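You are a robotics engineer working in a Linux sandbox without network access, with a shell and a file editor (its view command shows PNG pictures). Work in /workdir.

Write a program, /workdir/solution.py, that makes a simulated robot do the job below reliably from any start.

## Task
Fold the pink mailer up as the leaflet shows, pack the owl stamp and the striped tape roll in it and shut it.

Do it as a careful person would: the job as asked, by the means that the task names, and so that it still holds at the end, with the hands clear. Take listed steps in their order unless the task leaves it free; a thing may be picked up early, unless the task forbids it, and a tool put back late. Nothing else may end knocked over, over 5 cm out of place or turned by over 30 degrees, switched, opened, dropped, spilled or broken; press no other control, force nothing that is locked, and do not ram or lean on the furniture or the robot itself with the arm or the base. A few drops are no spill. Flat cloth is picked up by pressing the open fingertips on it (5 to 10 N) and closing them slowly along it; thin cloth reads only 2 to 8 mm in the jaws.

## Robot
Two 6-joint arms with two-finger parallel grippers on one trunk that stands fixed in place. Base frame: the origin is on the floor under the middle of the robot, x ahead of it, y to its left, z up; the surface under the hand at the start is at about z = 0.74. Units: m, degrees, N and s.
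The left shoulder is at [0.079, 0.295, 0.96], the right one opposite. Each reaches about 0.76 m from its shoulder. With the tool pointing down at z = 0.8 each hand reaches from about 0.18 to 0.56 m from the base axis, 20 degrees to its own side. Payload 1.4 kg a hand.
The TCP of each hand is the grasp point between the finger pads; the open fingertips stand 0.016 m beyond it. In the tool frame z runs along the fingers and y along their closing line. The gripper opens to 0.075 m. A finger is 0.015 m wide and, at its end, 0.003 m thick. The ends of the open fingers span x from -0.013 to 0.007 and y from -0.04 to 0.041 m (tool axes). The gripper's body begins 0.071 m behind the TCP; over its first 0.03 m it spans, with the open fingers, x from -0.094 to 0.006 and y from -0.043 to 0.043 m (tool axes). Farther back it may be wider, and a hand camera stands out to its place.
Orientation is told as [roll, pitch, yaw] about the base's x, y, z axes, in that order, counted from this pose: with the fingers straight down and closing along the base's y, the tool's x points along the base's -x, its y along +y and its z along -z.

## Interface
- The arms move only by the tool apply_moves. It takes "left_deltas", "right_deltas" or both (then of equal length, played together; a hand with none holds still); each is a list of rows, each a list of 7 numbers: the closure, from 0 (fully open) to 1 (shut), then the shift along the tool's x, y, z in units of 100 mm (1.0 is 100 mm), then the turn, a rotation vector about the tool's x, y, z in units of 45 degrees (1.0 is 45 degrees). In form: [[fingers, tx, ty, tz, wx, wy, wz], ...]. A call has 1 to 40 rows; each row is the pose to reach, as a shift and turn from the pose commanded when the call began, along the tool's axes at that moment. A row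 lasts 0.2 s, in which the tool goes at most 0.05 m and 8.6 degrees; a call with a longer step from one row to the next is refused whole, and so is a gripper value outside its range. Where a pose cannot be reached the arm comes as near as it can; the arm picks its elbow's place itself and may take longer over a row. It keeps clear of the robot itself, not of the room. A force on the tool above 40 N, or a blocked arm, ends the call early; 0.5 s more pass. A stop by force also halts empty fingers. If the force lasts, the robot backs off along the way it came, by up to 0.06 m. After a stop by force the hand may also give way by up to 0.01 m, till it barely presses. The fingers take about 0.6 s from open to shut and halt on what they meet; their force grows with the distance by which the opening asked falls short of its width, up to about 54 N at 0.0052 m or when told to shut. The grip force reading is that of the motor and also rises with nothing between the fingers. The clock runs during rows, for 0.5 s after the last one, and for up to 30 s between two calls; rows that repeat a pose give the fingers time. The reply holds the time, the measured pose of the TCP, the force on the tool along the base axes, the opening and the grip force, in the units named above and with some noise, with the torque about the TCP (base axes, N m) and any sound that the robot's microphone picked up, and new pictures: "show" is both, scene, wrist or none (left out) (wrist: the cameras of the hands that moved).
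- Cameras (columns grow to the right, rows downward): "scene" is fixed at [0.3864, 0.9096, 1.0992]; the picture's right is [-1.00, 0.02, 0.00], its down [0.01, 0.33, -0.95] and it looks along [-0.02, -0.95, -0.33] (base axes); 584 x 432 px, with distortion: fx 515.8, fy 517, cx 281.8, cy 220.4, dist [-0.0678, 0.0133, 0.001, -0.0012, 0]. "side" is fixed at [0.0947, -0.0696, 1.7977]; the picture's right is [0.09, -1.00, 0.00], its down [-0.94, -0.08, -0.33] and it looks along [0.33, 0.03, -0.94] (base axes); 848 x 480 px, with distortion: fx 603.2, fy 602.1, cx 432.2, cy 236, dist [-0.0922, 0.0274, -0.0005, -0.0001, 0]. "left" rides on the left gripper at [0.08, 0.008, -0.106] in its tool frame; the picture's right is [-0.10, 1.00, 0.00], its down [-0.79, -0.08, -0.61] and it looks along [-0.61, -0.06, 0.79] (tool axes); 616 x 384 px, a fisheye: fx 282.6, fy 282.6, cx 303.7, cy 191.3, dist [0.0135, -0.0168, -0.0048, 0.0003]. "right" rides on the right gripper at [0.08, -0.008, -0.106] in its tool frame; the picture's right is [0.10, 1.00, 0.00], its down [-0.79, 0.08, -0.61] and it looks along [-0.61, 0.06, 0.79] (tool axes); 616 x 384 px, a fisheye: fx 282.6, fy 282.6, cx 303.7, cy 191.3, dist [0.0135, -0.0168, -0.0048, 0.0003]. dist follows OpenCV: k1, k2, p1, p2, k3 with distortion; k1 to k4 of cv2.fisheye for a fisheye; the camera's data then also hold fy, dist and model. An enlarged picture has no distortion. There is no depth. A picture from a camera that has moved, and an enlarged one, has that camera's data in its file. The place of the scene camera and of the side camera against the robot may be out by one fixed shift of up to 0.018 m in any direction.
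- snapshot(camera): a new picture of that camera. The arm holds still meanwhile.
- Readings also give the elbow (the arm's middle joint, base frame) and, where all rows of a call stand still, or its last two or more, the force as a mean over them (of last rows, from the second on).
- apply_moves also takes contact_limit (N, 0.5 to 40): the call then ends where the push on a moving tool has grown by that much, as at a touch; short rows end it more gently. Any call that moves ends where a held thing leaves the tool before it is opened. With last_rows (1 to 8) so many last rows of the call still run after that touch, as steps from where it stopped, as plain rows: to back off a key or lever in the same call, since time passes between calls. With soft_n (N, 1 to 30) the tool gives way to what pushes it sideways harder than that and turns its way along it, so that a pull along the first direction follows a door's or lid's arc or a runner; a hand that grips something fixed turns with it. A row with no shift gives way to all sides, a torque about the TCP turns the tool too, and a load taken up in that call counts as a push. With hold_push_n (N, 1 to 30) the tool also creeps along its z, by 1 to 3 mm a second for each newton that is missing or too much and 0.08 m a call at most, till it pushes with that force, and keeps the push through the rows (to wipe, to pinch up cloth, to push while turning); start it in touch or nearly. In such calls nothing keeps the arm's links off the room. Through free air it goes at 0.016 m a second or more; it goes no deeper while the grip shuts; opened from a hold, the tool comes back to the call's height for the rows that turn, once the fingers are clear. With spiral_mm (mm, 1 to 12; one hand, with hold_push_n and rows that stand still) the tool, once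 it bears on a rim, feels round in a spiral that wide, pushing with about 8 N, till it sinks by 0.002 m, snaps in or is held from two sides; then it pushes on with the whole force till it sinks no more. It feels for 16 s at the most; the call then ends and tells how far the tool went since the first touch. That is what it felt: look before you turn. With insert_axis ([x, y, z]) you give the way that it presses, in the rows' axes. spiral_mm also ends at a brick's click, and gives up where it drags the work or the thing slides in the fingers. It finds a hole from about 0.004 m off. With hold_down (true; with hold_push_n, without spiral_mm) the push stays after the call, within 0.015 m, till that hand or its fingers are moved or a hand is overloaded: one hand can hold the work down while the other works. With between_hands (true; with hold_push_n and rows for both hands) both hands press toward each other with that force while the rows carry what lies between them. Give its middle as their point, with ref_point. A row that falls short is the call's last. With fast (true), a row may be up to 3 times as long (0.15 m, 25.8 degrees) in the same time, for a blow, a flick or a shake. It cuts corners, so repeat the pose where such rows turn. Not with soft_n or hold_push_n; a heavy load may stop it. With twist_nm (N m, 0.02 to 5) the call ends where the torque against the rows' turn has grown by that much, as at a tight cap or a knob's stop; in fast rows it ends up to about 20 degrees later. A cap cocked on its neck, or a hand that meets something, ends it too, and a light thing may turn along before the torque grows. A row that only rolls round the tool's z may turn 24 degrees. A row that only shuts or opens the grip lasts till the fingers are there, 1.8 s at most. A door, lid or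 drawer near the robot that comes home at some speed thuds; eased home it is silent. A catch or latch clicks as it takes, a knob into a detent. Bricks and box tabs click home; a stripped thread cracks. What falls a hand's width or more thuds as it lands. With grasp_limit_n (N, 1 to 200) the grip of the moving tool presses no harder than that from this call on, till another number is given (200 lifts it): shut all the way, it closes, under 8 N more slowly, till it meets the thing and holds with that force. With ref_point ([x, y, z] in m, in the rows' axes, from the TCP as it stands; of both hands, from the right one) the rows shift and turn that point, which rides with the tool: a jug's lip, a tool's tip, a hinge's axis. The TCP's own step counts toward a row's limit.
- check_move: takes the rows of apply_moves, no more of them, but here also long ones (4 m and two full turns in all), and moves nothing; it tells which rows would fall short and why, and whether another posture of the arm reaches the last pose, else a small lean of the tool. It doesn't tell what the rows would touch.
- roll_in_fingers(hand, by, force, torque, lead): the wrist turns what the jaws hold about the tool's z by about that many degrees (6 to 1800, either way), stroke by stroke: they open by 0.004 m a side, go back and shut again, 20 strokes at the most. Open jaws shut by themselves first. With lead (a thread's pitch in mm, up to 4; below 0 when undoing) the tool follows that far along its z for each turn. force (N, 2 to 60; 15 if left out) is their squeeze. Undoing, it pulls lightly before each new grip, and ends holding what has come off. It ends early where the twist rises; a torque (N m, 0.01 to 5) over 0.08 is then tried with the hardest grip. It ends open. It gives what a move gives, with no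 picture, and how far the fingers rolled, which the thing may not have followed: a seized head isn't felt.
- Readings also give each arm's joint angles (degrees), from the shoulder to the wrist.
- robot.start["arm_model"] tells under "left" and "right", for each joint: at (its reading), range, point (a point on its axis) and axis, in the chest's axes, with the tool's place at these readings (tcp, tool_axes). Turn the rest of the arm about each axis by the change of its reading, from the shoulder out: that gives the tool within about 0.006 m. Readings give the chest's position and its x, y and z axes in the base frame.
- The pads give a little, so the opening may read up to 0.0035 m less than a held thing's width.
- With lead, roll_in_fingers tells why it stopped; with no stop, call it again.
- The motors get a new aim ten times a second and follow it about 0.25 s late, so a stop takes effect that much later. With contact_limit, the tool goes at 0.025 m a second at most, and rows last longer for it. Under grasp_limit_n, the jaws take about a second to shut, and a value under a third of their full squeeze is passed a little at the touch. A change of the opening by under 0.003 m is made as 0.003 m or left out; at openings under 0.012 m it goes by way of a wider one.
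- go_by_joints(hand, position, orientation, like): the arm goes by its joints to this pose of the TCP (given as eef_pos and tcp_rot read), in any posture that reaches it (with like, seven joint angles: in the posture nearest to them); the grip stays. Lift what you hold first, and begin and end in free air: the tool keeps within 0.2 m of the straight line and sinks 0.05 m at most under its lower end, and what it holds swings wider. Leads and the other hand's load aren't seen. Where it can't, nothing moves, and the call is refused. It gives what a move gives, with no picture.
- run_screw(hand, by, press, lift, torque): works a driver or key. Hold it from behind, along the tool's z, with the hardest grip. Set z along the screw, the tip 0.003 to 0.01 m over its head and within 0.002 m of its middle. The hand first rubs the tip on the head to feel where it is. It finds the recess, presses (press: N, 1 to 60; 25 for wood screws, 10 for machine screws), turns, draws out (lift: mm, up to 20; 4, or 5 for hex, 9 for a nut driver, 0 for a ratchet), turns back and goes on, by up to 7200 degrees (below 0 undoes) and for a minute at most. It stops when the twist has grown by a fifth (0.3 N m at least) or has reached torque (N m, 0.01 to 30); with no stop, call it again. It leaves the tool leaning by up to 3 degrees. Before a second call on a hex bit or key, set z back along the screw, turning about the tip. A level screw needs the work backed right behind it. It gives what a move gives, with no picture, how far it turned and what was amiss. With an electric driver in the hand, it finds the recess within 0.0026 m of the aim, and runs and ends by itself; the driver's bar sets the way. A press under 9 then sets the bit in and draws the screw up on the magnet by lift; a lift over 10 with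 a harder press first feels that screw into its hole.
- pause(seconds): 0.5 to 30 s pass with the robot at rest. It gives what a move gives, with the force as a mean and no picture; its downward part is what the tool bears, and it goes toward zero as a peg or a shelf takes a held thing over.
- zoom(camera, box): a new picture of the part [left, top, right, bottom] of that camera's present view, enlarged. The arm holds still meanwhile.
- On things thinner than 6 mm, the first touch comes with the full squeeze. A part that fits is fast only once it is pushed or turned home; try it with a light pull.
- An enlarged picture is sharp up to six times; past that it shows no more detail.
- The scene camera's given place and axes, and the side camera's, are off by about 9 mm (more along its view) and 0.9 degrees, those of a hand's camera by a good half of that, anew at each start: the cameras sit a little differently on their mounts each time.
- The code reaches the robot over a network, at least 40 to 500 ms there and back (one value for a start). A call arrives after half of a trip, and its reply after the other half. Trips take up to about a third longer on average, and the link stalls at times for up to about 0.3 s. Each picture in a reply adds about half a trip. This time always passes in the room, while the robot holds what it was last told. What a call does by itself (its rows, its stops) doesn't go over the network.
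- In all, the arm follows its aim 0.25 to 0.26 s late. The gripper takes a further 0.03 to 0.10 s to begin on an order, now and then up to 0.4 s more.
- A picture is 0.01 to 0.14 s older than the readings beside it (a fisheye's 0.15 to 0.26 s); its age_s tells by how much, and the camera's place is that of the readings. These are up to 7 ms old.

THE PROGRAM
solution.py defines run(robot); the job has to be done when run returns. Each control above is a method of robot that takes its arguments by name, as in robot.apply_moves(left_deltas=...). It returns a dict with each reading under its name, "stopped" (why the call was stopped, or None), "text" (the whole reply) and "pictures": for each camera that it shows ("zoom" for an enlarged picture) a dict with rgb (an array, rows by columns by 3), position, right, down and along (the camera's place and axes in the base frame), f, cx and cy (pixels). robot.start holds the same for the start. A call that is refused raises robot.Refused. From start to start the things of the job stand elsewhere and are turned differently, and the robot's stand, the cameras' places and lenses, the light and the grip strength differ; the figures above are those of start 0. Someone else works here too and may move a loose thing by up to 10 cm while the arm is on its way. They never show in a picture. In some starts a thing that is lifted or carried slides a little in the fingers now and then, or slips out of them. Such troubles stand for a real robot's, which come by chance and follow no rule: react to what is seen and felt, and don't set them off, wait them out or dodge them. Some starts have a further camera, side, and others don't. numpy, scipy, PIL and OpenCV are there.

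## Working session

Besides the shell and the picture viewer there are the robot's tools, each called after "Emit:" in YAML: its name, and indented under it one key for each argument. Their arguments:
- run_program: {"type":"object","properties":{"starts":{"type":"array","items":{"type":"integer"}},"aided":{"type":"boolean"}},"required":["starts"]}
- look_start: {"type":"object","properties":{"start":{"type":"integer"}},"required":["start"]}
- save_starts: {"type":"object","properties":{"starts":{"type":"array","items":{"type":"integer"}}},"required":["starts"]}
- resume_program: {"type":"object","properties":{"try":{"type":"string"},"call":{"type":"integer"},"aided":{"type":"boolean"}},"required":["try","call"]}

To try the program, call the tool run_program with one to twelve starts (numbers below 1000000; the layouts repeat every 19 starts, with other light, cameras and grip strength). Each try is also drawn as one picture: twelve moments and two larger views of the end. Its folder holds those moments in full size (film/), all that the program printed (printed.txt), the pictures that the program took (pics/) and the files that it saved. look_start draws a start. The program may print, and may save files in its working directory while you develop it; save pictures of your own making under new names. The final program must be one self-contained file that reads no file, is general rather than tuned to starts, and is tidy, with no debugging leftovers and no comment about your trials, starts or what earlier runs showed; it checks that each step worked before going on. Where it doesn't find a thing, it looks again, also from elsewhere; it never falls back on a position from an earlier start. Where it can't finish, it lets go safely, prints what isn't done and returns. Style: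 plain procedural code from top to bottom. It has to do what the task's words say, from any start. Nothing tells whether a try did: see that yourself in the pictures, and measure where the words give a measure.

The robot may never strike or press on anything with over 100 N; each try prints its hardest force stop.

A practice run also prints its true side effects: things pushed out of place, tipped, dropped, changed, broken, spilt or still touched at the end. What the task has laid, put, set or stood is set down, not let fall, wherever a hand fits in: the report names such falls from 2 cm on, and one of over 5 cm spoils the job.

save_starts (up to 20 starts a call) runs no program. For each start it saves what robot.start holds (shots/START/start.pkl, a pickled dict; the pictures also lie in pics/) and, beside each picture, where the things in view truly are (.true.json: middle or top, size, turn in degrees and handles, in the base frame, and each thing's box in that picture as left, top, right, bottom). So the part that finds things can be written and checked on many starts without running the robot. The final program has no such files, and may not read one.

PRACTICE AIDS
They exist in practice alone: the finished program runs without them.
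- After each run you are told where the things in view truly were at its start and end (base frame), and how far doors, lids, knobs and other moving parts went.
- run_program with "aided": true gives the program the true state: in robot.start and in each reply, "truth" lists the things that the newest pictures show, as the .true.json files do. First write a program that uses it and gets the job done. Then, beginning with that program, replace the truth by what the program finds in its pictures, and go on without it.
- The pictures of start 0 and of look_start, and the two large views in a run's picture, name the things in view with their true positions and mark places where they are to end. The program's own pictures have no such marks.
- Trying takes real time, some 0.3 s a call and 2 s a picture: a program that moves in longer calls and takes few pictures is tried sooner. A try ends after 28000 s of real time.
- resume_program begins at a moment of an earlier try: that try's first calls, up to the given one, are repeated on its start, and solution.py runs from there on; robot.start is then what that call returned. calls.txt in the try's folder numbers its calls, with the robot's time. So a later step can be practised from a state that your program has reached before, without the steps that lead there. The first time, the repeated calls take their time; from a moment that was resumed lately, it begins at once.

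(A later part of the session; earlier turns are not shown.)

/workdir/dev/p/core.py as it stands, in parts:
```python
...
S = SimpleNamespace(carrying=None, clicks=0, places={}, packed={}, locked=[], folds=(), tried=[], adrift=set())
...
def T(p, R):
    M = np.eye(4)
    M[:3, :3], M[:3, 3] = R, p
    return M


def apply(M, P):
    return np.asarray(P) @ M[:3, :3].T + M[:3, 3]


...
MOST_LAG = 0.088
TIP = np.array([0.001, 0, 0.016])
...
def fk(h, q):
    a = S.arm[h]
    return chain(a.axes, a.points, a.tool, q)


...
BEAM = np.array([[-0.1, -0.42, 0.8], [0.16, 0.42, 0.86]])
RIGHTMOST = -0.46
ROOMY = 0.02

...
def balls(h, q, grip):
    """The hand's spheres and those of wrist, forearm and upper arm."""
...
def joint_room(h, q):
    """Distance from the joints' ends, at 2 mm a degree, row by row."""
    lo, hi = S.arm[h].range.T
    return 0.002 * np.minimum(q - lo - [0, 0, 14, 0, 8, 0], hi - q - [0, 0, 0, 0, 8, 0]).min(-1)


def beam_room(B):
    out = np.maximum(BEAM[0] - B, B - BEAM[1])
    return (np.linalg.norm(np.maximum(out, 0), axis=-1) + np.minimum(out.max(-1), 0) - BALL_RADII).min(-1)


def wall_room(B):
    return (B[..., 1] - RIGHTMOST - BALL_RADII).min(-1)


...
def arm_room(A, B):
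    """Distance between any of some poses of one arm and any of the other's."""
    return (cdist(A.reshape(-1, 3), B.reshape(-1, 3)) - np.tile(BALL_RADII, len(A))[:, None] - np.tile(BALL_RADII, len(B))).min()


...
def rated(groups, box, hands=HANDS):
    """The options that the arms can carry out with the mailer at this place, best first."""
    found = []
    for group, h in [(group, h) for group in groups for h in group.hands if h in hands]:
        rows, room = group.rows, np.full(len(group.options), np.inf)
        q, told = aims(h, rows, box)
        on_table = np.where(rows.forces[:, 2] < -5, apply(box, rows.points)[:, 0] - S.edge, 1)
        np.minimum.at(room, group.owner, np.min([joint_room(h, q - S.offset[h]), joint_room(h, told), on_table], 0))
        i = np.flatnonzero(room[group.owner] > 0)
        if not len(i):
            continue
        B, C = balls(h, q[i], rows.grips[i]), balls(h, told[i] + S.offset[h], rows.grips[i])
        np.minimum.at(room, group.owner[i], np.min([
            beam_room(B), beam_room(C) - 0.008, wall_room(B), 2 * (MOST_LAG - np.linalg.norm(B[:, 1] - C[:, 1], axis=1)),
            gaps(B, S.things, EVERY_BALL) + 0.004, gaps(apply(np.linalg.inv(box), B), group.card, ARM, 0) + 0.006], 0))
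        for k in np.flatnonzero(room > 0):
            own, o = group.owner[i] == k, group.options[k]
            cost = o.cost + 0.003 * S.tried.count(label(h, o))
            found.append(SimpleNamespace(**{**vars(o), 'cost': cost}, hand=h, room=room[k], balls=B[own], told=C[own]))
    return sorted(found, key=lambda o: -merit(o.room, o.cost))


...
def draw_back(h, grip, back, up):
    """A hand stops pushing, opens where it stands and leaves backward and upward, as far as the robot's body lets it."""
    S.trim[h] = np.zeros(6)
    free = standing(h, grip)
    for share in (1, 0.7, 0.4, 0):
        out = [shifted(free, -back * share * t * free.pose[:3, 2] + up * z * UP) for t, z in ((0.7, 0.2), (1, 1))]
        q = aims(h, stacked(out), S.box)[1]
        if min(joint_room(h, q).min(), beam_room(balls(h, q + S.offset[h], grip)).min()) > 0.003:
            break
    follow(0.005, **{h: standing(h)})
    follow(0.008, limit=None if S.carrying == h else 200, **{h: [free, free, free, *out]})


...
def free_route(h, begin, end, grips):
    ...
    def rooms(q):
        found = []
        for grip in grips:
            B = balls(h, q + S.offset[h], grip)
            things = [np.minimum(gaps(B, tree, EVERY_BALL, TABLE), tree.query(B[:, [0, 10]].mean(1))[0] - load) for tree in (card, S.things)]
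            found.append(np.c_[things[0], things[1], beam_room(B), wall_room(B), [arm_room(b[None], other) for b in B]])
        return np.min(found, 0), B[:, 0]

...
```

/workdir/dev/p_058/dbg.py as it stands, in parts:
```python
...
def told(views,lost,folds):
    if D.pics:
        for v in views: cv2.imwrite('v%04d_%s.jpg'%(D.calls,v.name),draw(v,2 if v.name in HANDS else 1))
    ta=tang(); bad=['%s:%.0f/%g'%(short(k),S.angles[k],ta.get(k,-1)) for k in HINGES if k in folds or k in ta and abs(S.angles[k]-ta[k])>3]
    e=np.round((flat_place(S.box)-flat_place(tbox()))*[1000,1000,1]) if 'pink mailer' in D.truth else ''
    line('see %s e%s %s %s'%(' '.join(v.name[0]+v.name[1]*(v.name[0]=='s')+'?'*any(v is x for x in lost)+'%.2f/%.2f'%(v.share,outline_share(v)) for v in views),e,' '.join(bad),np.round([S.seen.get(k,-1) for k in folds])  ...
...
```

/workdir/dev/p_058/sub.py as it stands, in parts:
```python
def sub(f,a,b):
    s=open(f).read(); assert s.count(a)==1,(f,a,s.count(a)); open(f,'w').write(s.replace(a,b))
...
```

```bash
cd /workdir/dev/p; cat place.py pack.py main.py dbg.py
```

```text
# ---------------------------------------------------------------- taking hold

CARD = 2 * HALF
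LEANS = range(-30, 41, 10)


def press_ways(spot, across, grip, sign, lean, force):
    """Two fingertips come down on flat card and press it."""
    R = frame(rot(across, lean) @ -UP, sign * np.cross(across, UP))
    tip = corner(R, -UP) * [1, 0, 1]
    ways = [way(spot + z * UP, R, grip, tip) for z in (0.05, 0.012, CARD)]
    return ways + [pushing(ways[-1], -force * UP)], abs(lean) * 1e-4


def clamp_ways(name, at, sign, lean, force=0, most=180):
    """The fingers take an upright panel by its faces, from above, and press it down; they lean it back to the most that it may stand at."""
    hinge, out, up, axis = crease(name, at)
    along, normal = rot(axis, S.angles[name]) @ out, rot(axis, S.angles[name]) @ up
    R = frame(rot(normal, lean) @ -along, sign * axis)
    place = hinge + (PANELS[name].length - 0.023) * along
    ways = [way(place + z * along, R, 0.55) for z in (0.05, 0.034, 0)] + [way(place, R, 1.), way(place, R, 1., force=-force * along)]
    back, spring = rot(axis, min(0, most - S.angles[name])), 0.4 * np.clip(S.angles[name] - most, 0, 8)
    return ways + [way(hinge + back @ (place - hinge), back @ R, 1., force=-force * along - spring * normal)], abs(lean) * 1.2e-4


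def hold(o):
    h, ways = approach(o)
    settle(h, ways[1], 0.002)
    follow(0.005, rest=1, **{h: ways[2:]})
    S.holding[h] = ways[-2::-1]
    line('hold', h, ways[1].point)  #D


def let_go(h):
    ways, S.holding[h] = S.holding[h], None
    follow(0.008, 3, **{h: ways})


# ---------------------------------------------------------------- placing the mailer

CLEAR = 0.018
WORKSPACE = np.array([[0.24, -0.08, -175], [0.5, 0.32, -5]])
HANDY = np.array([0.39, 0.13, -90])


def card_room(places):
    """How far the mailer stays from the things round it, and its base from the table's edge, at each of some places."""
    M = np.array(list(panel_frames(np.eye(4), S.angles).values()))[EDGE_PANEL[::3]]
    dots = laid_out(np.einsum('nij,nj->ni', M[:, :3, :3], EDGE_POINTS[::3]) + M[:, :3, 3], places)
    base = laid_out(border(0.088, 0.052, 0, 2) if S.angles['back wall'] > 20 else border(0.06, 0.05, 0, 2) + 0.055 * V, places)
    return np.minimum(S.things.query(dots, distance_upper_bound=0.03)[0].min(1), base[..., 0].min(1) - S.edge + 0.008)


def route_to(goal):
    """Places through which the mailer can slide to a goal without brushing anything, or None."""
    here = flat_place(S.box)
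    need = min(CLEAR, card_room(here[None])[0]) - 0.004
    middles = [(here + goal) / 2, np.r_[goal[:2], here[2]], np.r_[here[:2], goal[2]]]
    for aside, middle in product([(0, 0, 0), (0, 0.04, 0), (-0.03, 0.02, 0), (-0.03, 0.07, 0)], middles):
        legs = [(here, middle + aside), (middle + aside, goal)]
        path = np.concatenate([np.linspace(a, b, 2 + int(np.abs((b - a) / [0.012, 0.012, 4]).max()))[1:] for a, b in legs])
        if card_room(path).min() >= need:
            return path


def better_place(jobs, least_cost, top):
    """The route to a place where one of the jobs can be done with more merit than that, or None."""
    here, path = flat_place(S.box), None
    places = np.random.default_rng(0).uniform(*WORKSPACE, (4000, 3))
    if not handles():
        places[:, 2] = here[2]
    places = places[card_room(places) > CLEAR]
    scale = [0.025, 0.025, 6e-5]
    effort = np.linalg.norm((places - here) * scale, axis=1) + np.linalg.norm((places - HANDY) * scale, axis=1) - np.linalg.norm((here - HANDY) * scale)
    for count, i in enumerate(np.argsort(effort)):
        if merit(ROOMY, least_cost) - effort[i] < top or path is not None and count > 250:
            break
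        found = best(flat_pose(*places[i]), jobs)
        if found and found.merit - effort[i] > top:
            route = route_to(places[i])
            if route is not None:
                path, top = route, found.merit - effort[i]
                S.why = 'room %.0f cost %.0f/%.0f n%d' % (found.room * 1000, found.cost * 1000, least_cost * 1000, count)  #D
    return path


def plan(make_jobs):
    """Chooses one of some jobs and the hands' ways for it, after moving the mailer if the arms lack room where it lies."""
    for moves_left in range(4, -1, -1):
        jobs = [job for job in make_jobs() if [] not in job]
        found = best(S.box, jobs)
        least_cost = min([sum(min(group.options[0].cost for group in side) for side in job if side) for job in jobs], default=0)
        if not jobs or not moves_left or found and found.merit > merit(0.012, least_cost + 0.004):
            break
        if moves_left == 4:
            find_tray(overview())
        path = better_place(jobs, least_cost, found.merit + 0.003 if found else -np.inf)
        if path is None:
            break
        print('  move', np.round(flat_place(S.box), 3), '->', np.round(path[-1], 3), S.why, 'from', found and '%.0f cost %.0f' % (found.room * 1000, found.cost * 1000))  #D
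        carry([flat_pose(*place) for place in path])
    if found is None:
        raise Trouble('no room for the hands')
    S.room = found.room  #D
    return found.worker, found.helper


def handles():
    """Places on upright panels by which the mailer can be taken."""
    if S.angles['front wall'] > 65:
        return [('front wall', at) for at in (-0.04, -0.02, 0.02, 0.04)]
    return [(name, 0.0775) for name in BACK_EARS if S.angles[name] > 65]


def taken_along(M, w):
    M = np.linalg.inv(S.box) @ M
    return way(apply(M @ w.pose, w.point), M[:3, :3] @ w.pose[:3, :3], w.grip, w.point, w.force)


def carry_ways(name, at, sign, lean, path):
    ways, _ = clamp_ways(name, at, sign, lean)
    return ways[:4] + [taken_along(M, ways[3]) for M in path] + [taken_along(path[-1], w) for w in ways[2::-1]], 0.01 * (1 + ways[0].pose[2, 2])


def drag_ways(turn, sign, lean, path):
    """With nothing to take hold of, the shut fingers press on the blank's middle and slide it."""
    ways, cost = press_ways(np.array([0, 0.06, 0]), rot(UP, turn) @ U, 1., sign, lean, 9)
    pull = pushing(ways[3], ways[3].force + 7 * unit((np.linalg.inv(S.box) @ path[-1])[:3, 3]))
    return ways + [taken_along(M, pull) for M in path] + [taken_along(path[-1], w) for w in ways[::-1]], cost


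def carry(path):
    """Slides the mailer along a path, or as far along it as one grasp allows."""
    for share in (1, 0.7, 0.45, 0.25):
        part = path[:int(np.ceil(len(path) * share))]
        ways = [group for name, at in handles() for group in options(carry_ways, product([name], [at], (1, -1), range(-45, 46, 15), [part]), moved=card_but([name]))]
        found = best(S.box, [(ways or options(drag_ways, product(range(0, 180, 30), (1, -1), (-15, 0, 15), [part]), moved=card_but()), None)])
        if found and found.room > 0.005:
            break
    if not found:
        raise Trouble('the mailer cannot be moved')
    S.room = found.room  #D
    h, ways = approach(found.worker)
    settle(h, ways[1], 0.002)
    follow(0.006, rest=1, **{h: ways[2:4]})
    before = true_pose(h)
    if handles():
        ways = [taken_along(M, standing(h)) for M in part]
        follow(0.012, 4, rest=1, **{h: ways})
        settle(h, ways[-1], 0.003)
    else:
        follow(0.012, 4, rest=1, **{h: ways[4:-4]})
    after = true_pose(h)
    line('carried', h, TIP)  #D
    draw_back(h, 0.55 if handles() else 1., 0, 0.055)
    R = rotv(logr(after[:3, :3] @ before[:3, :3].T) * UP)
    S.box = T((apply(after, TIP) - R @ apply(before, TIP)) * [1, 1, 0], R) @ S.box
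    loosen(0.008, 3)
    check(h)


# ---------------------------------------------------------------- packing

ITEMS = {'owl stamp': 0.042, 'tape roll': 0.048}
PAD = np.array([-0.003, 0, 0.009])
PAD_HEIGHT = 0.011
TRAY_FLOOR = 0.004
SLOT = 0.028


def pick_ways(name, turn, lean):
    M = np.linalg.inv(S.box) @ flat_pose(*S.places[name])
    R = frame(-UP, M[:3, :3] @ rot(UP, turn) @ V) @ rot(V, lean)
    on_tray = (np.abs(apply(np.linalg.inv(flat_pose(*S.places['tray'])), [*S.places[name][:2], TABLE])[:2]) < [0.06, 0.09]).all()
    place = M[:3, 3] + (PAD_HEIGHT + (TRAY_FLOOR if on_tray else CARD * in_mailer(name))) * UP
    grip = grip_for(ITEMS[name] + (0.008 if in_mailer(name) else 0.02))
    return [way(place + z * UP, R, grip, PAD) for z in (0.1, 0.025, 0)], abs(lean) * 1e-4


def put_ways(name, u, v, sign, lean, tilt):
    R = rot(U, tilt) @ frame(-UP, sign * U) @ rot(V, lean)
    place = np.array([u, v, CARD + PAD_HEIGHT])
    ways = [way(place + 0.085 * UP - tilt * 0.001 * V, R, grip_for(ITEMS[name]), PAD), way(place + 0.012 * UP, R, grip_for(ITEMS[name]), PAD)]
    return ways + [way(place, R, grip_for(ITEMS[name] + 0.004), PAD, -3 * UP)], abs(lean) * 1e-4 + tilt * 5e-4


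def in_mailer(name):
    return (np.abs(apply(np.linalg.inv(S.box), [*S.places[name][:2], TABLE])[:2]) < [0.066, 0.036]).all()


def picks(name, **only):
    turns = (0, 180) if name == 'owl stamp' else range(0, 360, 20)
    furnish(without=name)
    found = rated(options(pick_ways, product([name], turns, only.get('leans', range(-45, 46, 15))), card_but(), most=300), S.box, only.get('hands', HANDS))
    furnish()
    return found


def put_job(name, h, leans):
    slots = [-np.sign(at[0]) * SLOT for at in S.packed.values()] or [-SLOT, SLOT]
    return options(put_ways, product([name], slots, (-0.003, 0), (1, -1), leans, (0, 5)), card_but(['base']), hands=[h]), None


def seek(name):
    """Looks for a thing all over the table, from afar and then from nearer."""
    for attempt in range(5):
        views = overview() if not attempt else [glance(apply(np.linalg.inv(S.box), [*S.places['tray'][:2], TABLE]) * (attempt % 2), 90 * attempt)]
        if find_item(views, name, S.places['tray'], 0.16) or find_item(views, name, (0.42, 0, 0), 0.45):
            return
    raise Trouble('the %s is not to be seen' % name)


def holds(h, name):
    return ITEMS[name] - 0.007 < S.last[h + '_opening'] < ITEMS[name] + 0.011


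def pick_up(name):
    """Takes a thing with the hand and the lean with which it can also be put into the mailer."""
    def jobs():
        found = [o for o in picks(name) if o.room > 0.006]
        return [put_job(name, h, {o.choice[2] for o in found if o.hand == h}) for h in HANDS]

    seek(name)
    put, _ = plan(jobs)
    h, lean = put.hand, put.choice[4]
    park(OTHER[h])
    for _ in range(4):
        found = picks(name, hands=[h], leans=[lean])
        if not found:
            raise Trouble('the %s is out of reach' % name)
        o, expected = min(found, key=lambda o: apart(S.box @ o.ways[0].pose, S.command[h])[1] * 4e-5 - merit(o.room, o.cost)), S.places[name]
        go_line(o)  #D
        travel(h, o.ways[0])
        view = picture(h)
        if not (find_item([view], name, expected, 0.025) or find_item([view], name, expected, 0.13)):
            raise Trouble('the %s is not where it was' % name)
        if np.linalg.norm((S.places[name] - expected)[:2]) < 0.012:
            break
    turn = o.choice[1] + expected[2] - S.places[name][2]
    ways, _ = pick_ways(name, turn if name == 'tape roll' else 180 * round(turn / 180), lean)
    settle(h, ways[1], 0.002)
    follow(0.006, rest=1, **{h: ways[2]})
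    line('down', h, PAD)  #D
    for w in ways:
        w.grip = 1.
    follow(rest=5, limit=20, **{h: ways[2]})
    line('gripped', h, PAD)  #D
    if not holds(h, name):
        raise Trouble('the %s is not in the fingers' % name)
    S.carrying, S.lean = h, lean
    del S.places[name]
    furnish()
    follow(0.01, **{h: ways[1::-1]})


def put_in(name):
    """Sets the thing in the fingers down in the mailer."""
    h = S.carrying
    found = best(S.box, [put_job(name, h, [S.lean])]) or best(S.box, [put_job(name, h, range(-45, 46, 15))])
    if found is None:
        raise Trouble('no room to put the %s in' % name)
    ways = found.worker.ways
    go_line(found.worker)  #D
    free = ways[2].grip
    for w in ways:
        w.grip = 1.
    travel(h, ways[0])
    still_there(h)
    if not holds(h, name):
        raise Trouble('the %s has slipped' % name)
    settle(h, ways[0], 0.0015)
    line('above', h, PAD)  #D
    track(h, [shifted(ways[1], 0.03 * UP), ways[1]], 0.008)
    follow(0.004, rest=1, **{h: ways[2]})
    line('set', h, PAD)  #D
    S.carrying = None
    for w in ways:
        w.grip = grip_for(max(S.last[h + '_opening'] + 0.0065, 2 * HALF_OPEN * (1 - free)))
    follow(rest=3, limit=200, **{h: ways[2]})
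    line('opened', h, PAD)  #D
    follow(0.008, **{h: [pushing(ways[2], NO_FORCE), ways[1], ways[0]]})
    S.packed[name] = found.worker.choice[1:3]
    check(h)


def pack(names):
    """Puts a thing into the mailer and sees that it lies there."""
    name, S.folds = names[0], []
    if S.carrying and not holds(S.carrying, name):
        S.carrying = None
    if not S.carrying:
        pick_up(name)
    put_in(name)
    at = apply(S.box, [*S.packed.pop(name), 0])
    for turn in (90, 0, 180):
        view = glance(np.array([0, -0.01, 0.02]), turn)
        loosen(0.004, 2)
        take_in([view])
        if find_item([view], name, (*at[:2], 0), 0.04) and in_mailer(name):
            S.packed[name] = apply(np.linalg.inv(S.box), [*S.places.pop(name)[:2], TABLE])[:2]
            return
    raise Trouble('the %s does not lie in the mailer' % name)


# ---------------------------------------------------------------- the job

def recover():
    """Frees the hands and takes a fresh look at the mailer and at the folds that were being made."""
    free_hands()
    for h in HANDS:
        park(h)
    loosen(0.015, 5)
    if not look(*HANDS, *S.fixed, folds=S.folds):
        raise Trouble('the mailer is not to be seen')


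def insist(what, action, left_to_do):
    """Repeats an action on what is left of a step till nothing is."""
    S.tried = []
    for _ in range(2 * len(left_to_do()) + 4):
        if not left_to_do():
            break
        try:
            action(left_to_do())
            mark(what)  #D
        except (Trouble, S.robot.Refused) as trouble:
            print('Trying again to %s: %s' % (what, trouble))
            troubled()  #D
            recover()
    if left_to_do():
        raise Trouble('could not %s' % what)


def short_of(angle, names):
    return lambda: [name for name in names if S.angles[name] < angle]


STEPS = [('lift the back ears', flip, short_of(9, BACK_EARS)),
         ('fold the back ears', sweep, short_of(78, BACK_EARS)),
         ('lift the front and side flaps', flip, short_of(9, ['front wall', *INNER_WALLS])),
         ('crease the back wall', crease_back_wall, short_of(38, ['back wall'])),
         ('fold the front wall up', sweep, short_of(83, ['front wall'])),
         ('fold the front ears in', curl, short_of(78, FRONT_EARS)),
         ('lock the sides', roll_side, lambda: [side for side in SIDE if side not in S.locked]),
         ('pack the stamp and the tape', pack, lambda: [name for name in ITEMS if name not in S.packed]),
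         ('fold the lid wings', curl, short_of(84, WINGS)),
         ('fold the tuck flap', bend_tuck, short_of(55, ['tuck flap'])),
         ('shut the lid', close_lid, short_of(85, ['lid']))]


def run(robot):
    set_up(robot)
    steps = list(STEPS)
    try:
        survey()
        while steps:
            insist(*steps[0])
            steps.pop(0)
    except (Trouble, robot.Refused) as trouble:
        print('Stopped: %s. Still to do: %s.' % (trouble, ', '.join(step[0] for step in steps)))
        free_hands()
    for h in HANDS:
        with suppress(Trouble, robot.Refused):
            park(h)


# ---------------------------------------------------------------- DEBUG
import pickle, time, base64, zlib
np.set_printoptions(formatter={'all':lambda x:'%g'%x},linewidth=250)
class D: said={}; marks={}; log={}; truth={}; calls=0; scan=''; troubles=0; pics=True; quiet=True
_note=note
import builtins
def print(*a,**k):
    if globals().get('TOFILE'):
        with open('log.txt','a') as f: builtins.print(*a,**k,file=f)
        if not str(a[0]).startswith(('END','Stopped','Trying')): return
    builtins.print(*a,**k)
def note(r):
    _note(r); D.calls+=1
    for t in r.get('truth') or []: D.truth[t['name']]=t
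    if 'pictures' in r and r['pictures']:
        with open('log.pkl','ab') as f: pickle.dump({D.calls:dict(r={**r,'pictures':{k:{**p,'rgb':cv2.imencode('.png',p['rgb'])[1]} for k,p in r['pictures'].items()}},state=state(),truth=dict(D.truth),last={k:v for k,v in S.last.items() if k not in('pictures','truth')})},f)
    msg=[x for x in r['text'].split('\n') if not re.match(r'(time_s|stops so far|left_|right_|chest|(left|right) joints allow|zoom|picture|a new|the picture)',x)]
    if any(msg) and 'left_eef_pos' in r and not r.get('pictures'): print('   MSG',D.calls,[m[:110] for m in msg])
    return r
def state(): return pickle.dumps({k:v for k,v in vars(S).items() if k not in ('robot','last','fixed','arm','things')})
def dump(): pickle.dump(D.marks,open('marks.pkl','wb'))
def tang(): return {k:D.truth['pink mailer '+k]['now'] for k in HINGES if 'pink mailer '+k in D.truth}
def tbox():
    t=D.truth['pink mailer']; return T([*t['centre'][:2],TABLE],rot(UP,t['yaw']))
def short(k): return ''.join(w[0] for w in k.split())
def push(h):
    q=joints(h); M,ax,pt=fk(h,q); dq=np.radians(ik(h,S.command[h])[0]-ik(h,reading(h))[0])
    J=np.cross(ax[0],apply(M[0],TIP)-pt[0]); w=1/np.array([.5,.5,.5,.1,.1,.1])
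    return S.box[:3,:3].T@np.linalg.lstsq(J*w[:,None],STIFFNESS*dq*w,rcond=None)[0]
def line(tag,*hp):
    s='%d %s t%.0f'%(D.calls,tag,S.last['time_s'])
    for h,p in zip(hp[::2],hp[1::2]): s+=' %s%s F%s o%.1f g%.0f'%(h[0],np.round(in_box(h,p)*1000,1),np.round(push(h),1),S.last[h+'_opening']*1000,S.last[h+'_grasp_force'])
    if 'pink mailer' in D.truth:
        t=D.truth['pink mailer']; s+=' box %.0f,%.0f,%g,%g'%(t['centre'][0]*1000,t['centre'][1]*1000,t['yaw'],t['tilt'])
    now=tang(); every='MARK' in tag
    print(s,*['%s=%g'%(short(k),a) for k,a in now.items() if (abs(a)>0.9 if every else abs(a-D.said.get(k,0))>0.45)]); D.said.update({k:a for k,a in now.items() if every or abs(a-D.said.get(k,0))>0.45})
def draw(v,k=2):
    im=cv2.resize(v.pic['rgb'][:,:,::-1],None,fx=k,fy=k,interpolation=cv2.INTER_CUBIC); e=visible_edges(v,S.box,S.angles)
    if len(e.at):
        off,w=match_edges(v,e,3)
        for q,o,ww in zip(e.at,off,w): cv2.circle(im,tuple(((q+0.5)*k-0.5).round().astype(int)),1,(0,255,0) if ww>0 and abs(o)<1.5 else (255,0,0),-1)
    return im
def told(views,lost,folds):
    if D.pics:
        for v in views: cv2.imwrite('v%04d_%s.jpg'%(D.calls,v.name),draw(v,2 if v.name in HANDS else 1))
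    ta=tang(); bad=['%s:%.0f/%g'%(short(k),S.angles[k],ta.get(k,-1)) for k in HINGES if k in folds or k in ta and abs(S.angles[k]-ta[k])>3]
    e=np.round((flat_place(S.box)-flat_place(tbox()))*[1000,1000,1]) if 'pink mailer' in D.truth else ''
    line('see %s e%s %s %s'%(' '.join(v.name[0]+v.name[1]*(v.name[0]=='s')+'?'*any(v is x for x in lost)+'%.2f/%.2f'%(v.share,outline_share(v)) for v in views),e,' '.join(bad),np.round([S.seen.get(k,-1) for k in folds]) if folds and hasattr(S,'seen') else ''))
def item_truth(name):
    t=D.truth.get({'tape roll':'striped tape roll'}.get(name,name)); return t and 'T%s %g %g'%(np.round(np.array(t['centre'])*1000),t['yaw'],t['tilt'])
def show_places(): print('   places',*['%s%s'%(k[:4],np.round(p*[1000,1000,1])) for k,p in S.places.items()],'edge %.3f'%S.edge)
def mark(name):
    D.marks[D.calls]=(name,state(),dict(D.truth),{k:v for k,v in S.last.items() if k not in('pictures','truth')},S.arm,{k:{**p,'rgb':np.zeros((*p['rgb'].shape[:2],0),np.uint8)} for k,p in S.fixed.items()})
    line('== MARK '+name+' cpu%.0f'%time.process_time()); dump()
    if name==globals().get('STOP') : raise Stop()
class Stop(Exception): pass
def troubled():
    D.troubles+=1; line('TROUBLE')
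    if D.troubles>globals().get('TROUBLES',3): raise Stop()
def go_line(o):
    print('  go',o.hand,'room %.0f/%.0f cost %.0f'%(o.room*1000,getattr(S,'room',0)*1000,o.cost*1000),aims(o.hand,stacked(o.ways),S.box)[0][2].round(),o.make.__name__,*[a if isinstance(a,str) else np.round(a,3) for a in o.choice if not isinstance(a,list)])
_run=run; _set_up=set_up; _survey=survey
def set_up(robot):
    if 'SAVED' in globals():
        name,st,D.truth,S.last,S.arm,S.fixed=pickle.loads(zlib.decompress(base64.b64decode(SAVED))); vars(S).update(pickle.loads(st)); S.robot=robot; furnish()
        D.calls=SAVED_CALL-1; note(robot.start); del STEPS[:[s[0] for s in STEPS].index(name) if name!='survey' else 0]; return
    _set_up(robot); D.calls=-1; note(robot.start)
    if not globals().get('SIDECAM',int(abs(robot.start['left_eef_pos'][0])*1e4+0.5)%2): S.fixed.pop('side',None)
    print('cameras',list(S.fixed))
def survey():
    if 'SAVED' not in globals(): _survey(); mark('survey')
def run(robot):
    try: _run(robot)
    except Stop: print('STOP')
    except Exception:
        import traceback; print('END crash',traceback.format_exc()[-900:])
    finally:
        dump(); print('END cpu%.0f'%time.process_time(),[m[0][:22] for m in D.marks.values()][-1:],'troubles',D.troubles); line('MARK end')
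```

```bash
cd /workdir/dev; cat lg.sh sd.sh; cat p/rs.py p/mk.sh p/sub.py p/rep.py; ls ../runs | tail -20
```

```text
#!/bin/bash
# lg.sh RUN from to [t]  : log lines between calls; t = keep track lines
awk -v a=$2 -v b=$3 -v t=$4 '{ if ($1 ~ /^[0-9]+$/) c=$1; if (c>=a && c<=b && $1!="item" && $1!="places" && (t!="" || $2!="t")) print }' /workdir/runs/$1/log.txt | grep -v "MSG.*left the tool" | sed -E 's/ +/ /g; s/ t[0-9]+ / /' | cut -c1-${W:-170}
#!/bin/bash
# first side attempt of a run: sd.sh RUN [t]
f=/workdir/runs/$1/log.txt; a=$(grep "MARK fold the front ears" $f | tail -1 | cut -d' ' -f1); b=$(awk -v a=$a '$1>a && ($2=="TROUBLE" || $2=="=="){print $1; exit}' $f)
./lg.sh $1 $a $b $2 | awk '/go .*raise_ways/{p=1} p' | sed -E 's/ box [0-9-]+,[0-9-]+,[0-9-]+,0//'
# usage: rs.py RUN call [setting ...] -> builds solution.py for a resume at the mark at that call (no call: lists the marks)
import sys,pickle,glob,zlib,base64,subprocess
a=sys.argv[1:]; d=sorted(glob.glob('/workdir/runs/'+a[0]+'*'))[-1]; marks=pickle.load(open(d+'/marks.pkl','rb'))
if len(a)<2: print(d,{c:m[0] for c,m in marks.items()}); sys.exit()
subprocess.run(['./mk.sh',*a[2:]],cwd='/workdir/dev/p',check=True)
open('/workdir/solution.py','a').write('SAVED=%r\nSAVED_CALL=%s\n'%(base64.b64encode(zlib.compress(pickle.dumps(marks[int(a[1])]))),a[1])); print(d.split('/')[-1],'call',a[1],marks[int(a[1])][0])
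#!/bin/bash
cd /workdir/dev/p; cat core.py model.py vis.py world.py find.py see.py place.py ops.py pack.py main.py dbg.py > /workdir/solution.py; echo TOFILE=1 >> /workdir/solution.py; for a in "$@"; do if [ -f "$a" ]; then cat "$a"; else echo "$a"; fi >> /workdir/solution.py; done; python3 -m py_compile /workdir/solution.py
def sub(f,a,b):
    s=open(f).read(); assert s.count(a)==1,(f,a,s.count(a)); open(f,'w').write(s.replace(a,b))
def between(f,a,b,new):
    s=open(f).read(); i=s.index(a); j=s.index(b,i) if b else len(s); open(f,'w').write(s[:i]+new+s[j:])
# offline replay of logged pictures: from rep import *; load('052'); v=at(call)
import pickle,glob,sys,os
exec(''.join(open('/workdir/dev/p/%s.py'%k).read() for k in 'core model vis world find see place ops pack main dbg'.split()))
D.pics=False
def load(run):
    global LOG,MARKS
    d=sorted(glob.glob('/workdir/runs/'+run+'*'))[-1]; LOG={}; f=open(d+'/log.pkl','rb'); MARKS=pickle.load(open(d+'/marks.pkl','rb'))
    while f.peek(1): LOG.update(pickle.load(f))
    read_arms(LOG[0]['r']); S.fixed={k:{**p,'rgb':cv2.imdecode(p['rgb'],1)} for k,p in LOG[0]['r']['pictures'].items() if k not in HANDS}; return LOG
def restore(c):
    vars(S).update(pickle.loads(LOG[c]['state'])); D.truth=LOG[c]['truth']; furnish(); S.last=last(c)
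def raw(c,k=None):
    r=LOG[c]['r']; k=k or list(r['pictures'])[0]; p=r['pictures'][k]
    return (min(S.fixed,key=lambda n:np.linalg.norm(np.subtract(S.fixed[n]['position'],p['position']))) if k=='zoom' else k),{**p,'rgb':cv2.imdecode(p['rgb'],1)},last(c)
def at(c,k=None): return view_of(*raw(c,k))
def sheet(views,path='/workdir/m.png',w=800):
    ims=[cv2.resize(draw(v),(w,int(w*.62))) for v in views]
    while len(ims)%2: ims.append(ims[0]*0)
    cv2.imwrite(path,np.vstack([np.hstack(ims[i:i+2]) for i in range(0,len(ims),2)]))
def last(c): return LOG[c].get('last') or (LOG[0]['r'] if c==0 else MARKS[min(k for k in MARKS if k>=c)][3])
058_start42
058_start43
058_start45
058_start46
058_start47
058_start48
058_start51
058_start56
059_start57
059_start58
059_start60
059_start61
059_start63
059_start64
059_start68
059_start69
059_start71
059_start72
059_start73
059_start74
```

```bash
cd /workdir/dev; rm -rf p_059; cp -r p p_059; cd p; cat > /tmp/e1.py <<'EOF'
from sub import *
# 1 beam on told joints
sub('core.py',"""        B, C = balls(h, q[i], rows.grips[i]), balls(h, told[i] + S.offset[h], rows.grips[i])
""","""        B, C = balls(h, q[i], rows.grips[i]), balls(h, told[i], rows.grips[i])
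        lag = np.linalg.norm(apply(fk(h, told[i] + S.offset[h])[0].transpose(1, 2, 0).T.transpose(0, 2, 1)[0], TIP) * 0, axis=-1)
""")
sub('core.py',"""        lag = np.linalg.norm(apply(fk(h, told[i] + S.offset[h])[0].transpose(1, 2, 0).T.transpose(0, 2, 1)[0], TIP) * 0, axis=-1)
""","""        lag = np.linalg.norm((fk(h, told[i] + S.offset[h])[0] - box @ rows.poses[i])[:, :3, 3], axis=1)
""")
sub('core.py',"beam_room(B), beam_room(C) - 0.008, wall_room(B), 2 * (MOST_LAG - np.linalg.norm(B[:, 1] - C[:, 1], axis=1)),","beam_room(B), beam_room(C) - SELF_GAP, wall_room(B), 2 * (MOST_LAG - lag),")
sub('core.py',"RIGHTMOST = -0.46\n","SELF_GAP = 0.009\nRIGHTMOST = -0.46\n")
sub('core.py',"if min(joint_room(h, q).min(), beam_room(balls(h, q + S.offset[h], grip)).min()) > 0.003:","if min(joint_room(h, q).min(), beam_room(balls(h, q, grip)).min() - SELF_GAP) > 0.003:")
sub('core.py',"""            found.append(np.c_[things[0], things[1], beam_room(B), wall_room(B), [arm_room(b[None], other) for b in B]])
""","""            beam = np.minimum(beam_room(B), beam_room(balls(h, q, grip)) - SELF_GAP)
            found.append(np.c_[things[0], things[1], beam, wall_room(B), [arm_room(b[None], other) for b in B]])
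""")
EOF
PYTHONPATH=. python3 /tmp/e1.py; cd ..; ./sd.sh 059_start60 t | cut -c1-130 | sed -n 1,60p
```

```text
 go right room 20/20 cost 3 [37 37 99 27 95 53] raise_ways right back ear 0.086 -1 28 76 88
444 see r0.83/0.83 e[-3 -0 0] lfe:96/91.3 rfe:93/97.2
446 clamped r[90.2 62.8 44.9] F[-0.6 0 -1.5] o2.0 g51 box 385,93,-115,1 rbe=76.3
447 raised [91 30 37] r[90.9 27.1 39] F[0.2 1.6 -10.5] o2.2 g51 bw=87 rbe=77
451 see r0.99/0.92 sc0.91/0.91 si1.00/0.99 l0.97/0.96 e[-3 -0 0] bw:86/87 rfe:93/97.2 [296]
 go left room 36/20 cost 4 [-14 43 105 22 50 -26] side_ways left -0.014 -1 -30 30
453 see l0.97/0.97 e[-3 -0 0] rfe:93/97.2
456 t [-216 -14 17] l[-217.7 -13.7 15.6] F[0.7 0.6 -0.7] o0.0 g39
457 t [-210 -14 34] l[-211.2 -15.1 31.1] F[0.9 0.1 0.7] o0.0 g39 low=0.9 lwt=3 liw=23.8
458 t [-200 -14 48] l[-199.5 -13.8 49.7] F[1.6 0.4 0.2] o0.0 g39 low=2.1 lwt=8.2 liw=35.9
459 t [-191 -14 66] l[-188 -15.3 64.9] F[1 0 0.5] o0.0 g40 low=8.6 lwt=10.5 liw=39.4
460 t [-179 -14 81] l[-174.2 -18.1 78.6] F[0.2 0 1.2] o0.0 g40 low=17.3 lwt=11.5 liw=40.6 rbe=76.4
461 t [-162 -14 82] l[-160.6 -11.8 82.2] F[0.3 -0.2 1.1] o0.0 g39 low=28.8 lwt=10 liw=36
462 t [-148 -14 93] l[-149.1 -13.7 92.8] F[0.7 -0.2 0.7] o0.0 g40 low=36.9 lwt=9.5 liw=35.3
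463 t [-132 -14 101] l[-132.5 -14 102] F[0.8 0.1 0.2] o0.0 g39 low=46.7 rbe=76.9
464 t [-120 -14 99] l[-120.1 -12.5 101.1] F[0.8 -0 -0.4] o0.0 g39 low=54.6 lwt=8.8 liw=34.6
465 t [-109 -14 95] l[-108.2 -13.3 96] F[0.7 -0 -0.5] o0.0 g39 low=63.8 lwt=7.9 liw=33.4
466 t [-97 -14 90] l[-95.9 -13.8 91.2] F[0.9 0.3 -1] o0.0 g39 low=74.2 lwt=7.1 liw=29.9
467 t [-87 -14 83] l[-84.2 -13.8 86.3] F[1 0.8 -2.3] o10.9 g0 lbe=88.9 low=85.6 lwt=5.1 liw=26.5
468 t [-81 -14 82] l[-73.6 -17.1 81.8] F[2 0.5 -3.3] o17.8 g0 lbe=90.2 low=90.4 lwt=11.2 liw=34
469 t [-75 -14 79] l[-67.9 -17.2 77.5] F[2.1 0.2 -5] o21.8 g0 lwt=23.6 liw=41.5 rbe=77.5
470 t [-72 -14 76] l[-67.7 -17.5 73.4] F[0.2 -0.3 -5.2] o28.0 g0 lwt=35.8
471 t [-70 -14 72] l[-69.7 -17.5 70.3] F[-1.3 0.5 -6.6] o28.1 g0 lbe=89.4 low=89.5 lwt=45.9
472 t [-68 -14 68] l[-82.1 -17.2 64.8] F[-1.6 1.4 -7.7] o28.1 g1 lfe=87.7 lbe=88.3 low=76.6 lwt=74.9 liw=38.1
473 t [-68 -14 63] l[-80.8 -17 64.2] F[0.3 3.7 -10.9] o25.0 g0 lfe=89.1 lwt=75.8 liw=36.8
474 t [-69 -14 58] l[-68.9 -16.2 61.8] F[0.7 5.4 -13] o22.0 g0 fw=91.3 lfe=121.1 lbe=89.1 low=87.2 lwt=76.5 liw=35
475 t [-71 -14 54] l[-68.9 -14.8 61.3] F[0.8 8.1 -17] o21.0 g10 lfe=120.6 lwt=74.8 liw=37.8
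476 t [-68 -14 59] l[-66.2 -12.7 60.4] F[0.7 7.1 -15.3] o24.2 g1 lfe=120
477 t [-66 -14 66] l[-65.6 -10.4 56.7] F[-0.6 1.6 -4.3] o32.4 g1 fw=89.2 lfe=93.7 low=85.5 lwt=81.9 liw=40.6
478 t [-50 -14 68] l[-54.8 -9.3 60.6] F[-0.6 -0.7 0.9] o49.4 g0 lfe=91.2 low=84.2 lwt=77 liw=33.5
479 t [-35 -14 72] l[-37.2 -8.9 72.6] F[-0 -0.8 1.1] o65.6 g0 low=83.7 lwt=64.9 liw=28.5
480 t [-33 -14 56] l[-32.4 -10 60.6] F[-0 -0.1 -1.8] o62.6 g0 low=87.2 lwt=71.6 liw=30.8
481 t [-36 -14 40] l[-34.2 -13.2 42] F[-0.3 0.3 -2.6] o56.6 g0 bw=87.6 lwt=84.8 liw=35.9
482 t [-42 -14 30] l[-39.4 -14 31.7] F[-0.6 0.8 -3.2] o47.5 g1 lfe=89.6 low=89 lwt=92.6 liw=40.1
483 t [-50 -14 21] l[-47.4 -13.4 23.7] F[-1 1.4 -4.2] o39.7 g1 lbe=89.8 low=90.3 lwt=99.2 liw=45.3
484 t [-59 -14 15] l[-59 -12.1 19.1] F[-1.4 3.1 -6.9] o29.8 g4 liw=60
486 scrape [-64 -14 14] g6.1 l[-63.3 -8.8 19.9] F[-1.1 2.2 -5.7] o25.0 g6 bw=87 lfe=91.4 lbe=91.2 lwt=89.3 liw=73.2
488 scrape [-69 -14 13] g1.2 l[-67.8 -10.8 14.7] F[-0.6 0.2 -1.3] o21.1 g1 bw=86.3 lfe=89.4 lbe=89.4 low=89.1 lwt=77.3 liw=92.7
489 scrape [-75 -14 13] g0.2 l[-73.3 -10.1 15.1] F[-0.2 0.7 -2.3] o16.0 g0 low=89.6 lwt=70.2 liw=105.2
490 scrape [-81 -14 13] g3.1 l[-77.3 -8.6 16.6] F[-0.7 1 -3] o10.4 g3 fw=88.6 lwt=69.3 liw=109.6
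495 slide 9.8 4 g0.9 l[-82.6 -14.8 13.8] F[-0.1 0.6 -4.1] o9.6 g1 fw=86.7 bw=87 lwt=80.5 liw=99.7
500 see l0.90/0.81 sc0.83/0.65 si0.97/0.98 e[-4 -1 0] rfe:93/97.1 bw=88.1 liw=98.7 rbe=78.2
 go left room 50/20 cost 0 [13 28 107 45 90 81] press_ways [-0.083 -0.025 0.064] [0 1 0] 0.75 1 0 15
503 see l0.95/0.95 e[-4 -1 0] lwt:88/80.5 liw:92/98.7 rfe:93/97.1
505 hold l[-84.2 -28 63.8] F[-0 -0.1 -13.5] o18.4 g0 fw=88.5 lwt=90.2 liw=89.2
512 see r0.83/0.83 sc0.91/0.90 si1.00/0.98 l0.97/0.96 e[-4 -0 0] rbe:82/78.1 rfe=94.2
512 == MARK lock the sides cpu76 fw=88.5 bw=88.3 lfe=89.4 lbe=89.4 low=89.5 lwt=90.3 liw=89 rfe=94.2 rbe=78.1 riw=16.2
 tray [368 -255 -43] [0.85 0.97 0.35 0.87] None
 move [0.377 0.091 -115.634] -> [0.402 0.086 -70.586] room 27 cost 10/5 n199 from 1 cost 19
 go left room 71/71 cost 0 [36 25 119 35 90 -80] carry_ways front wall -0.04 1 0
```

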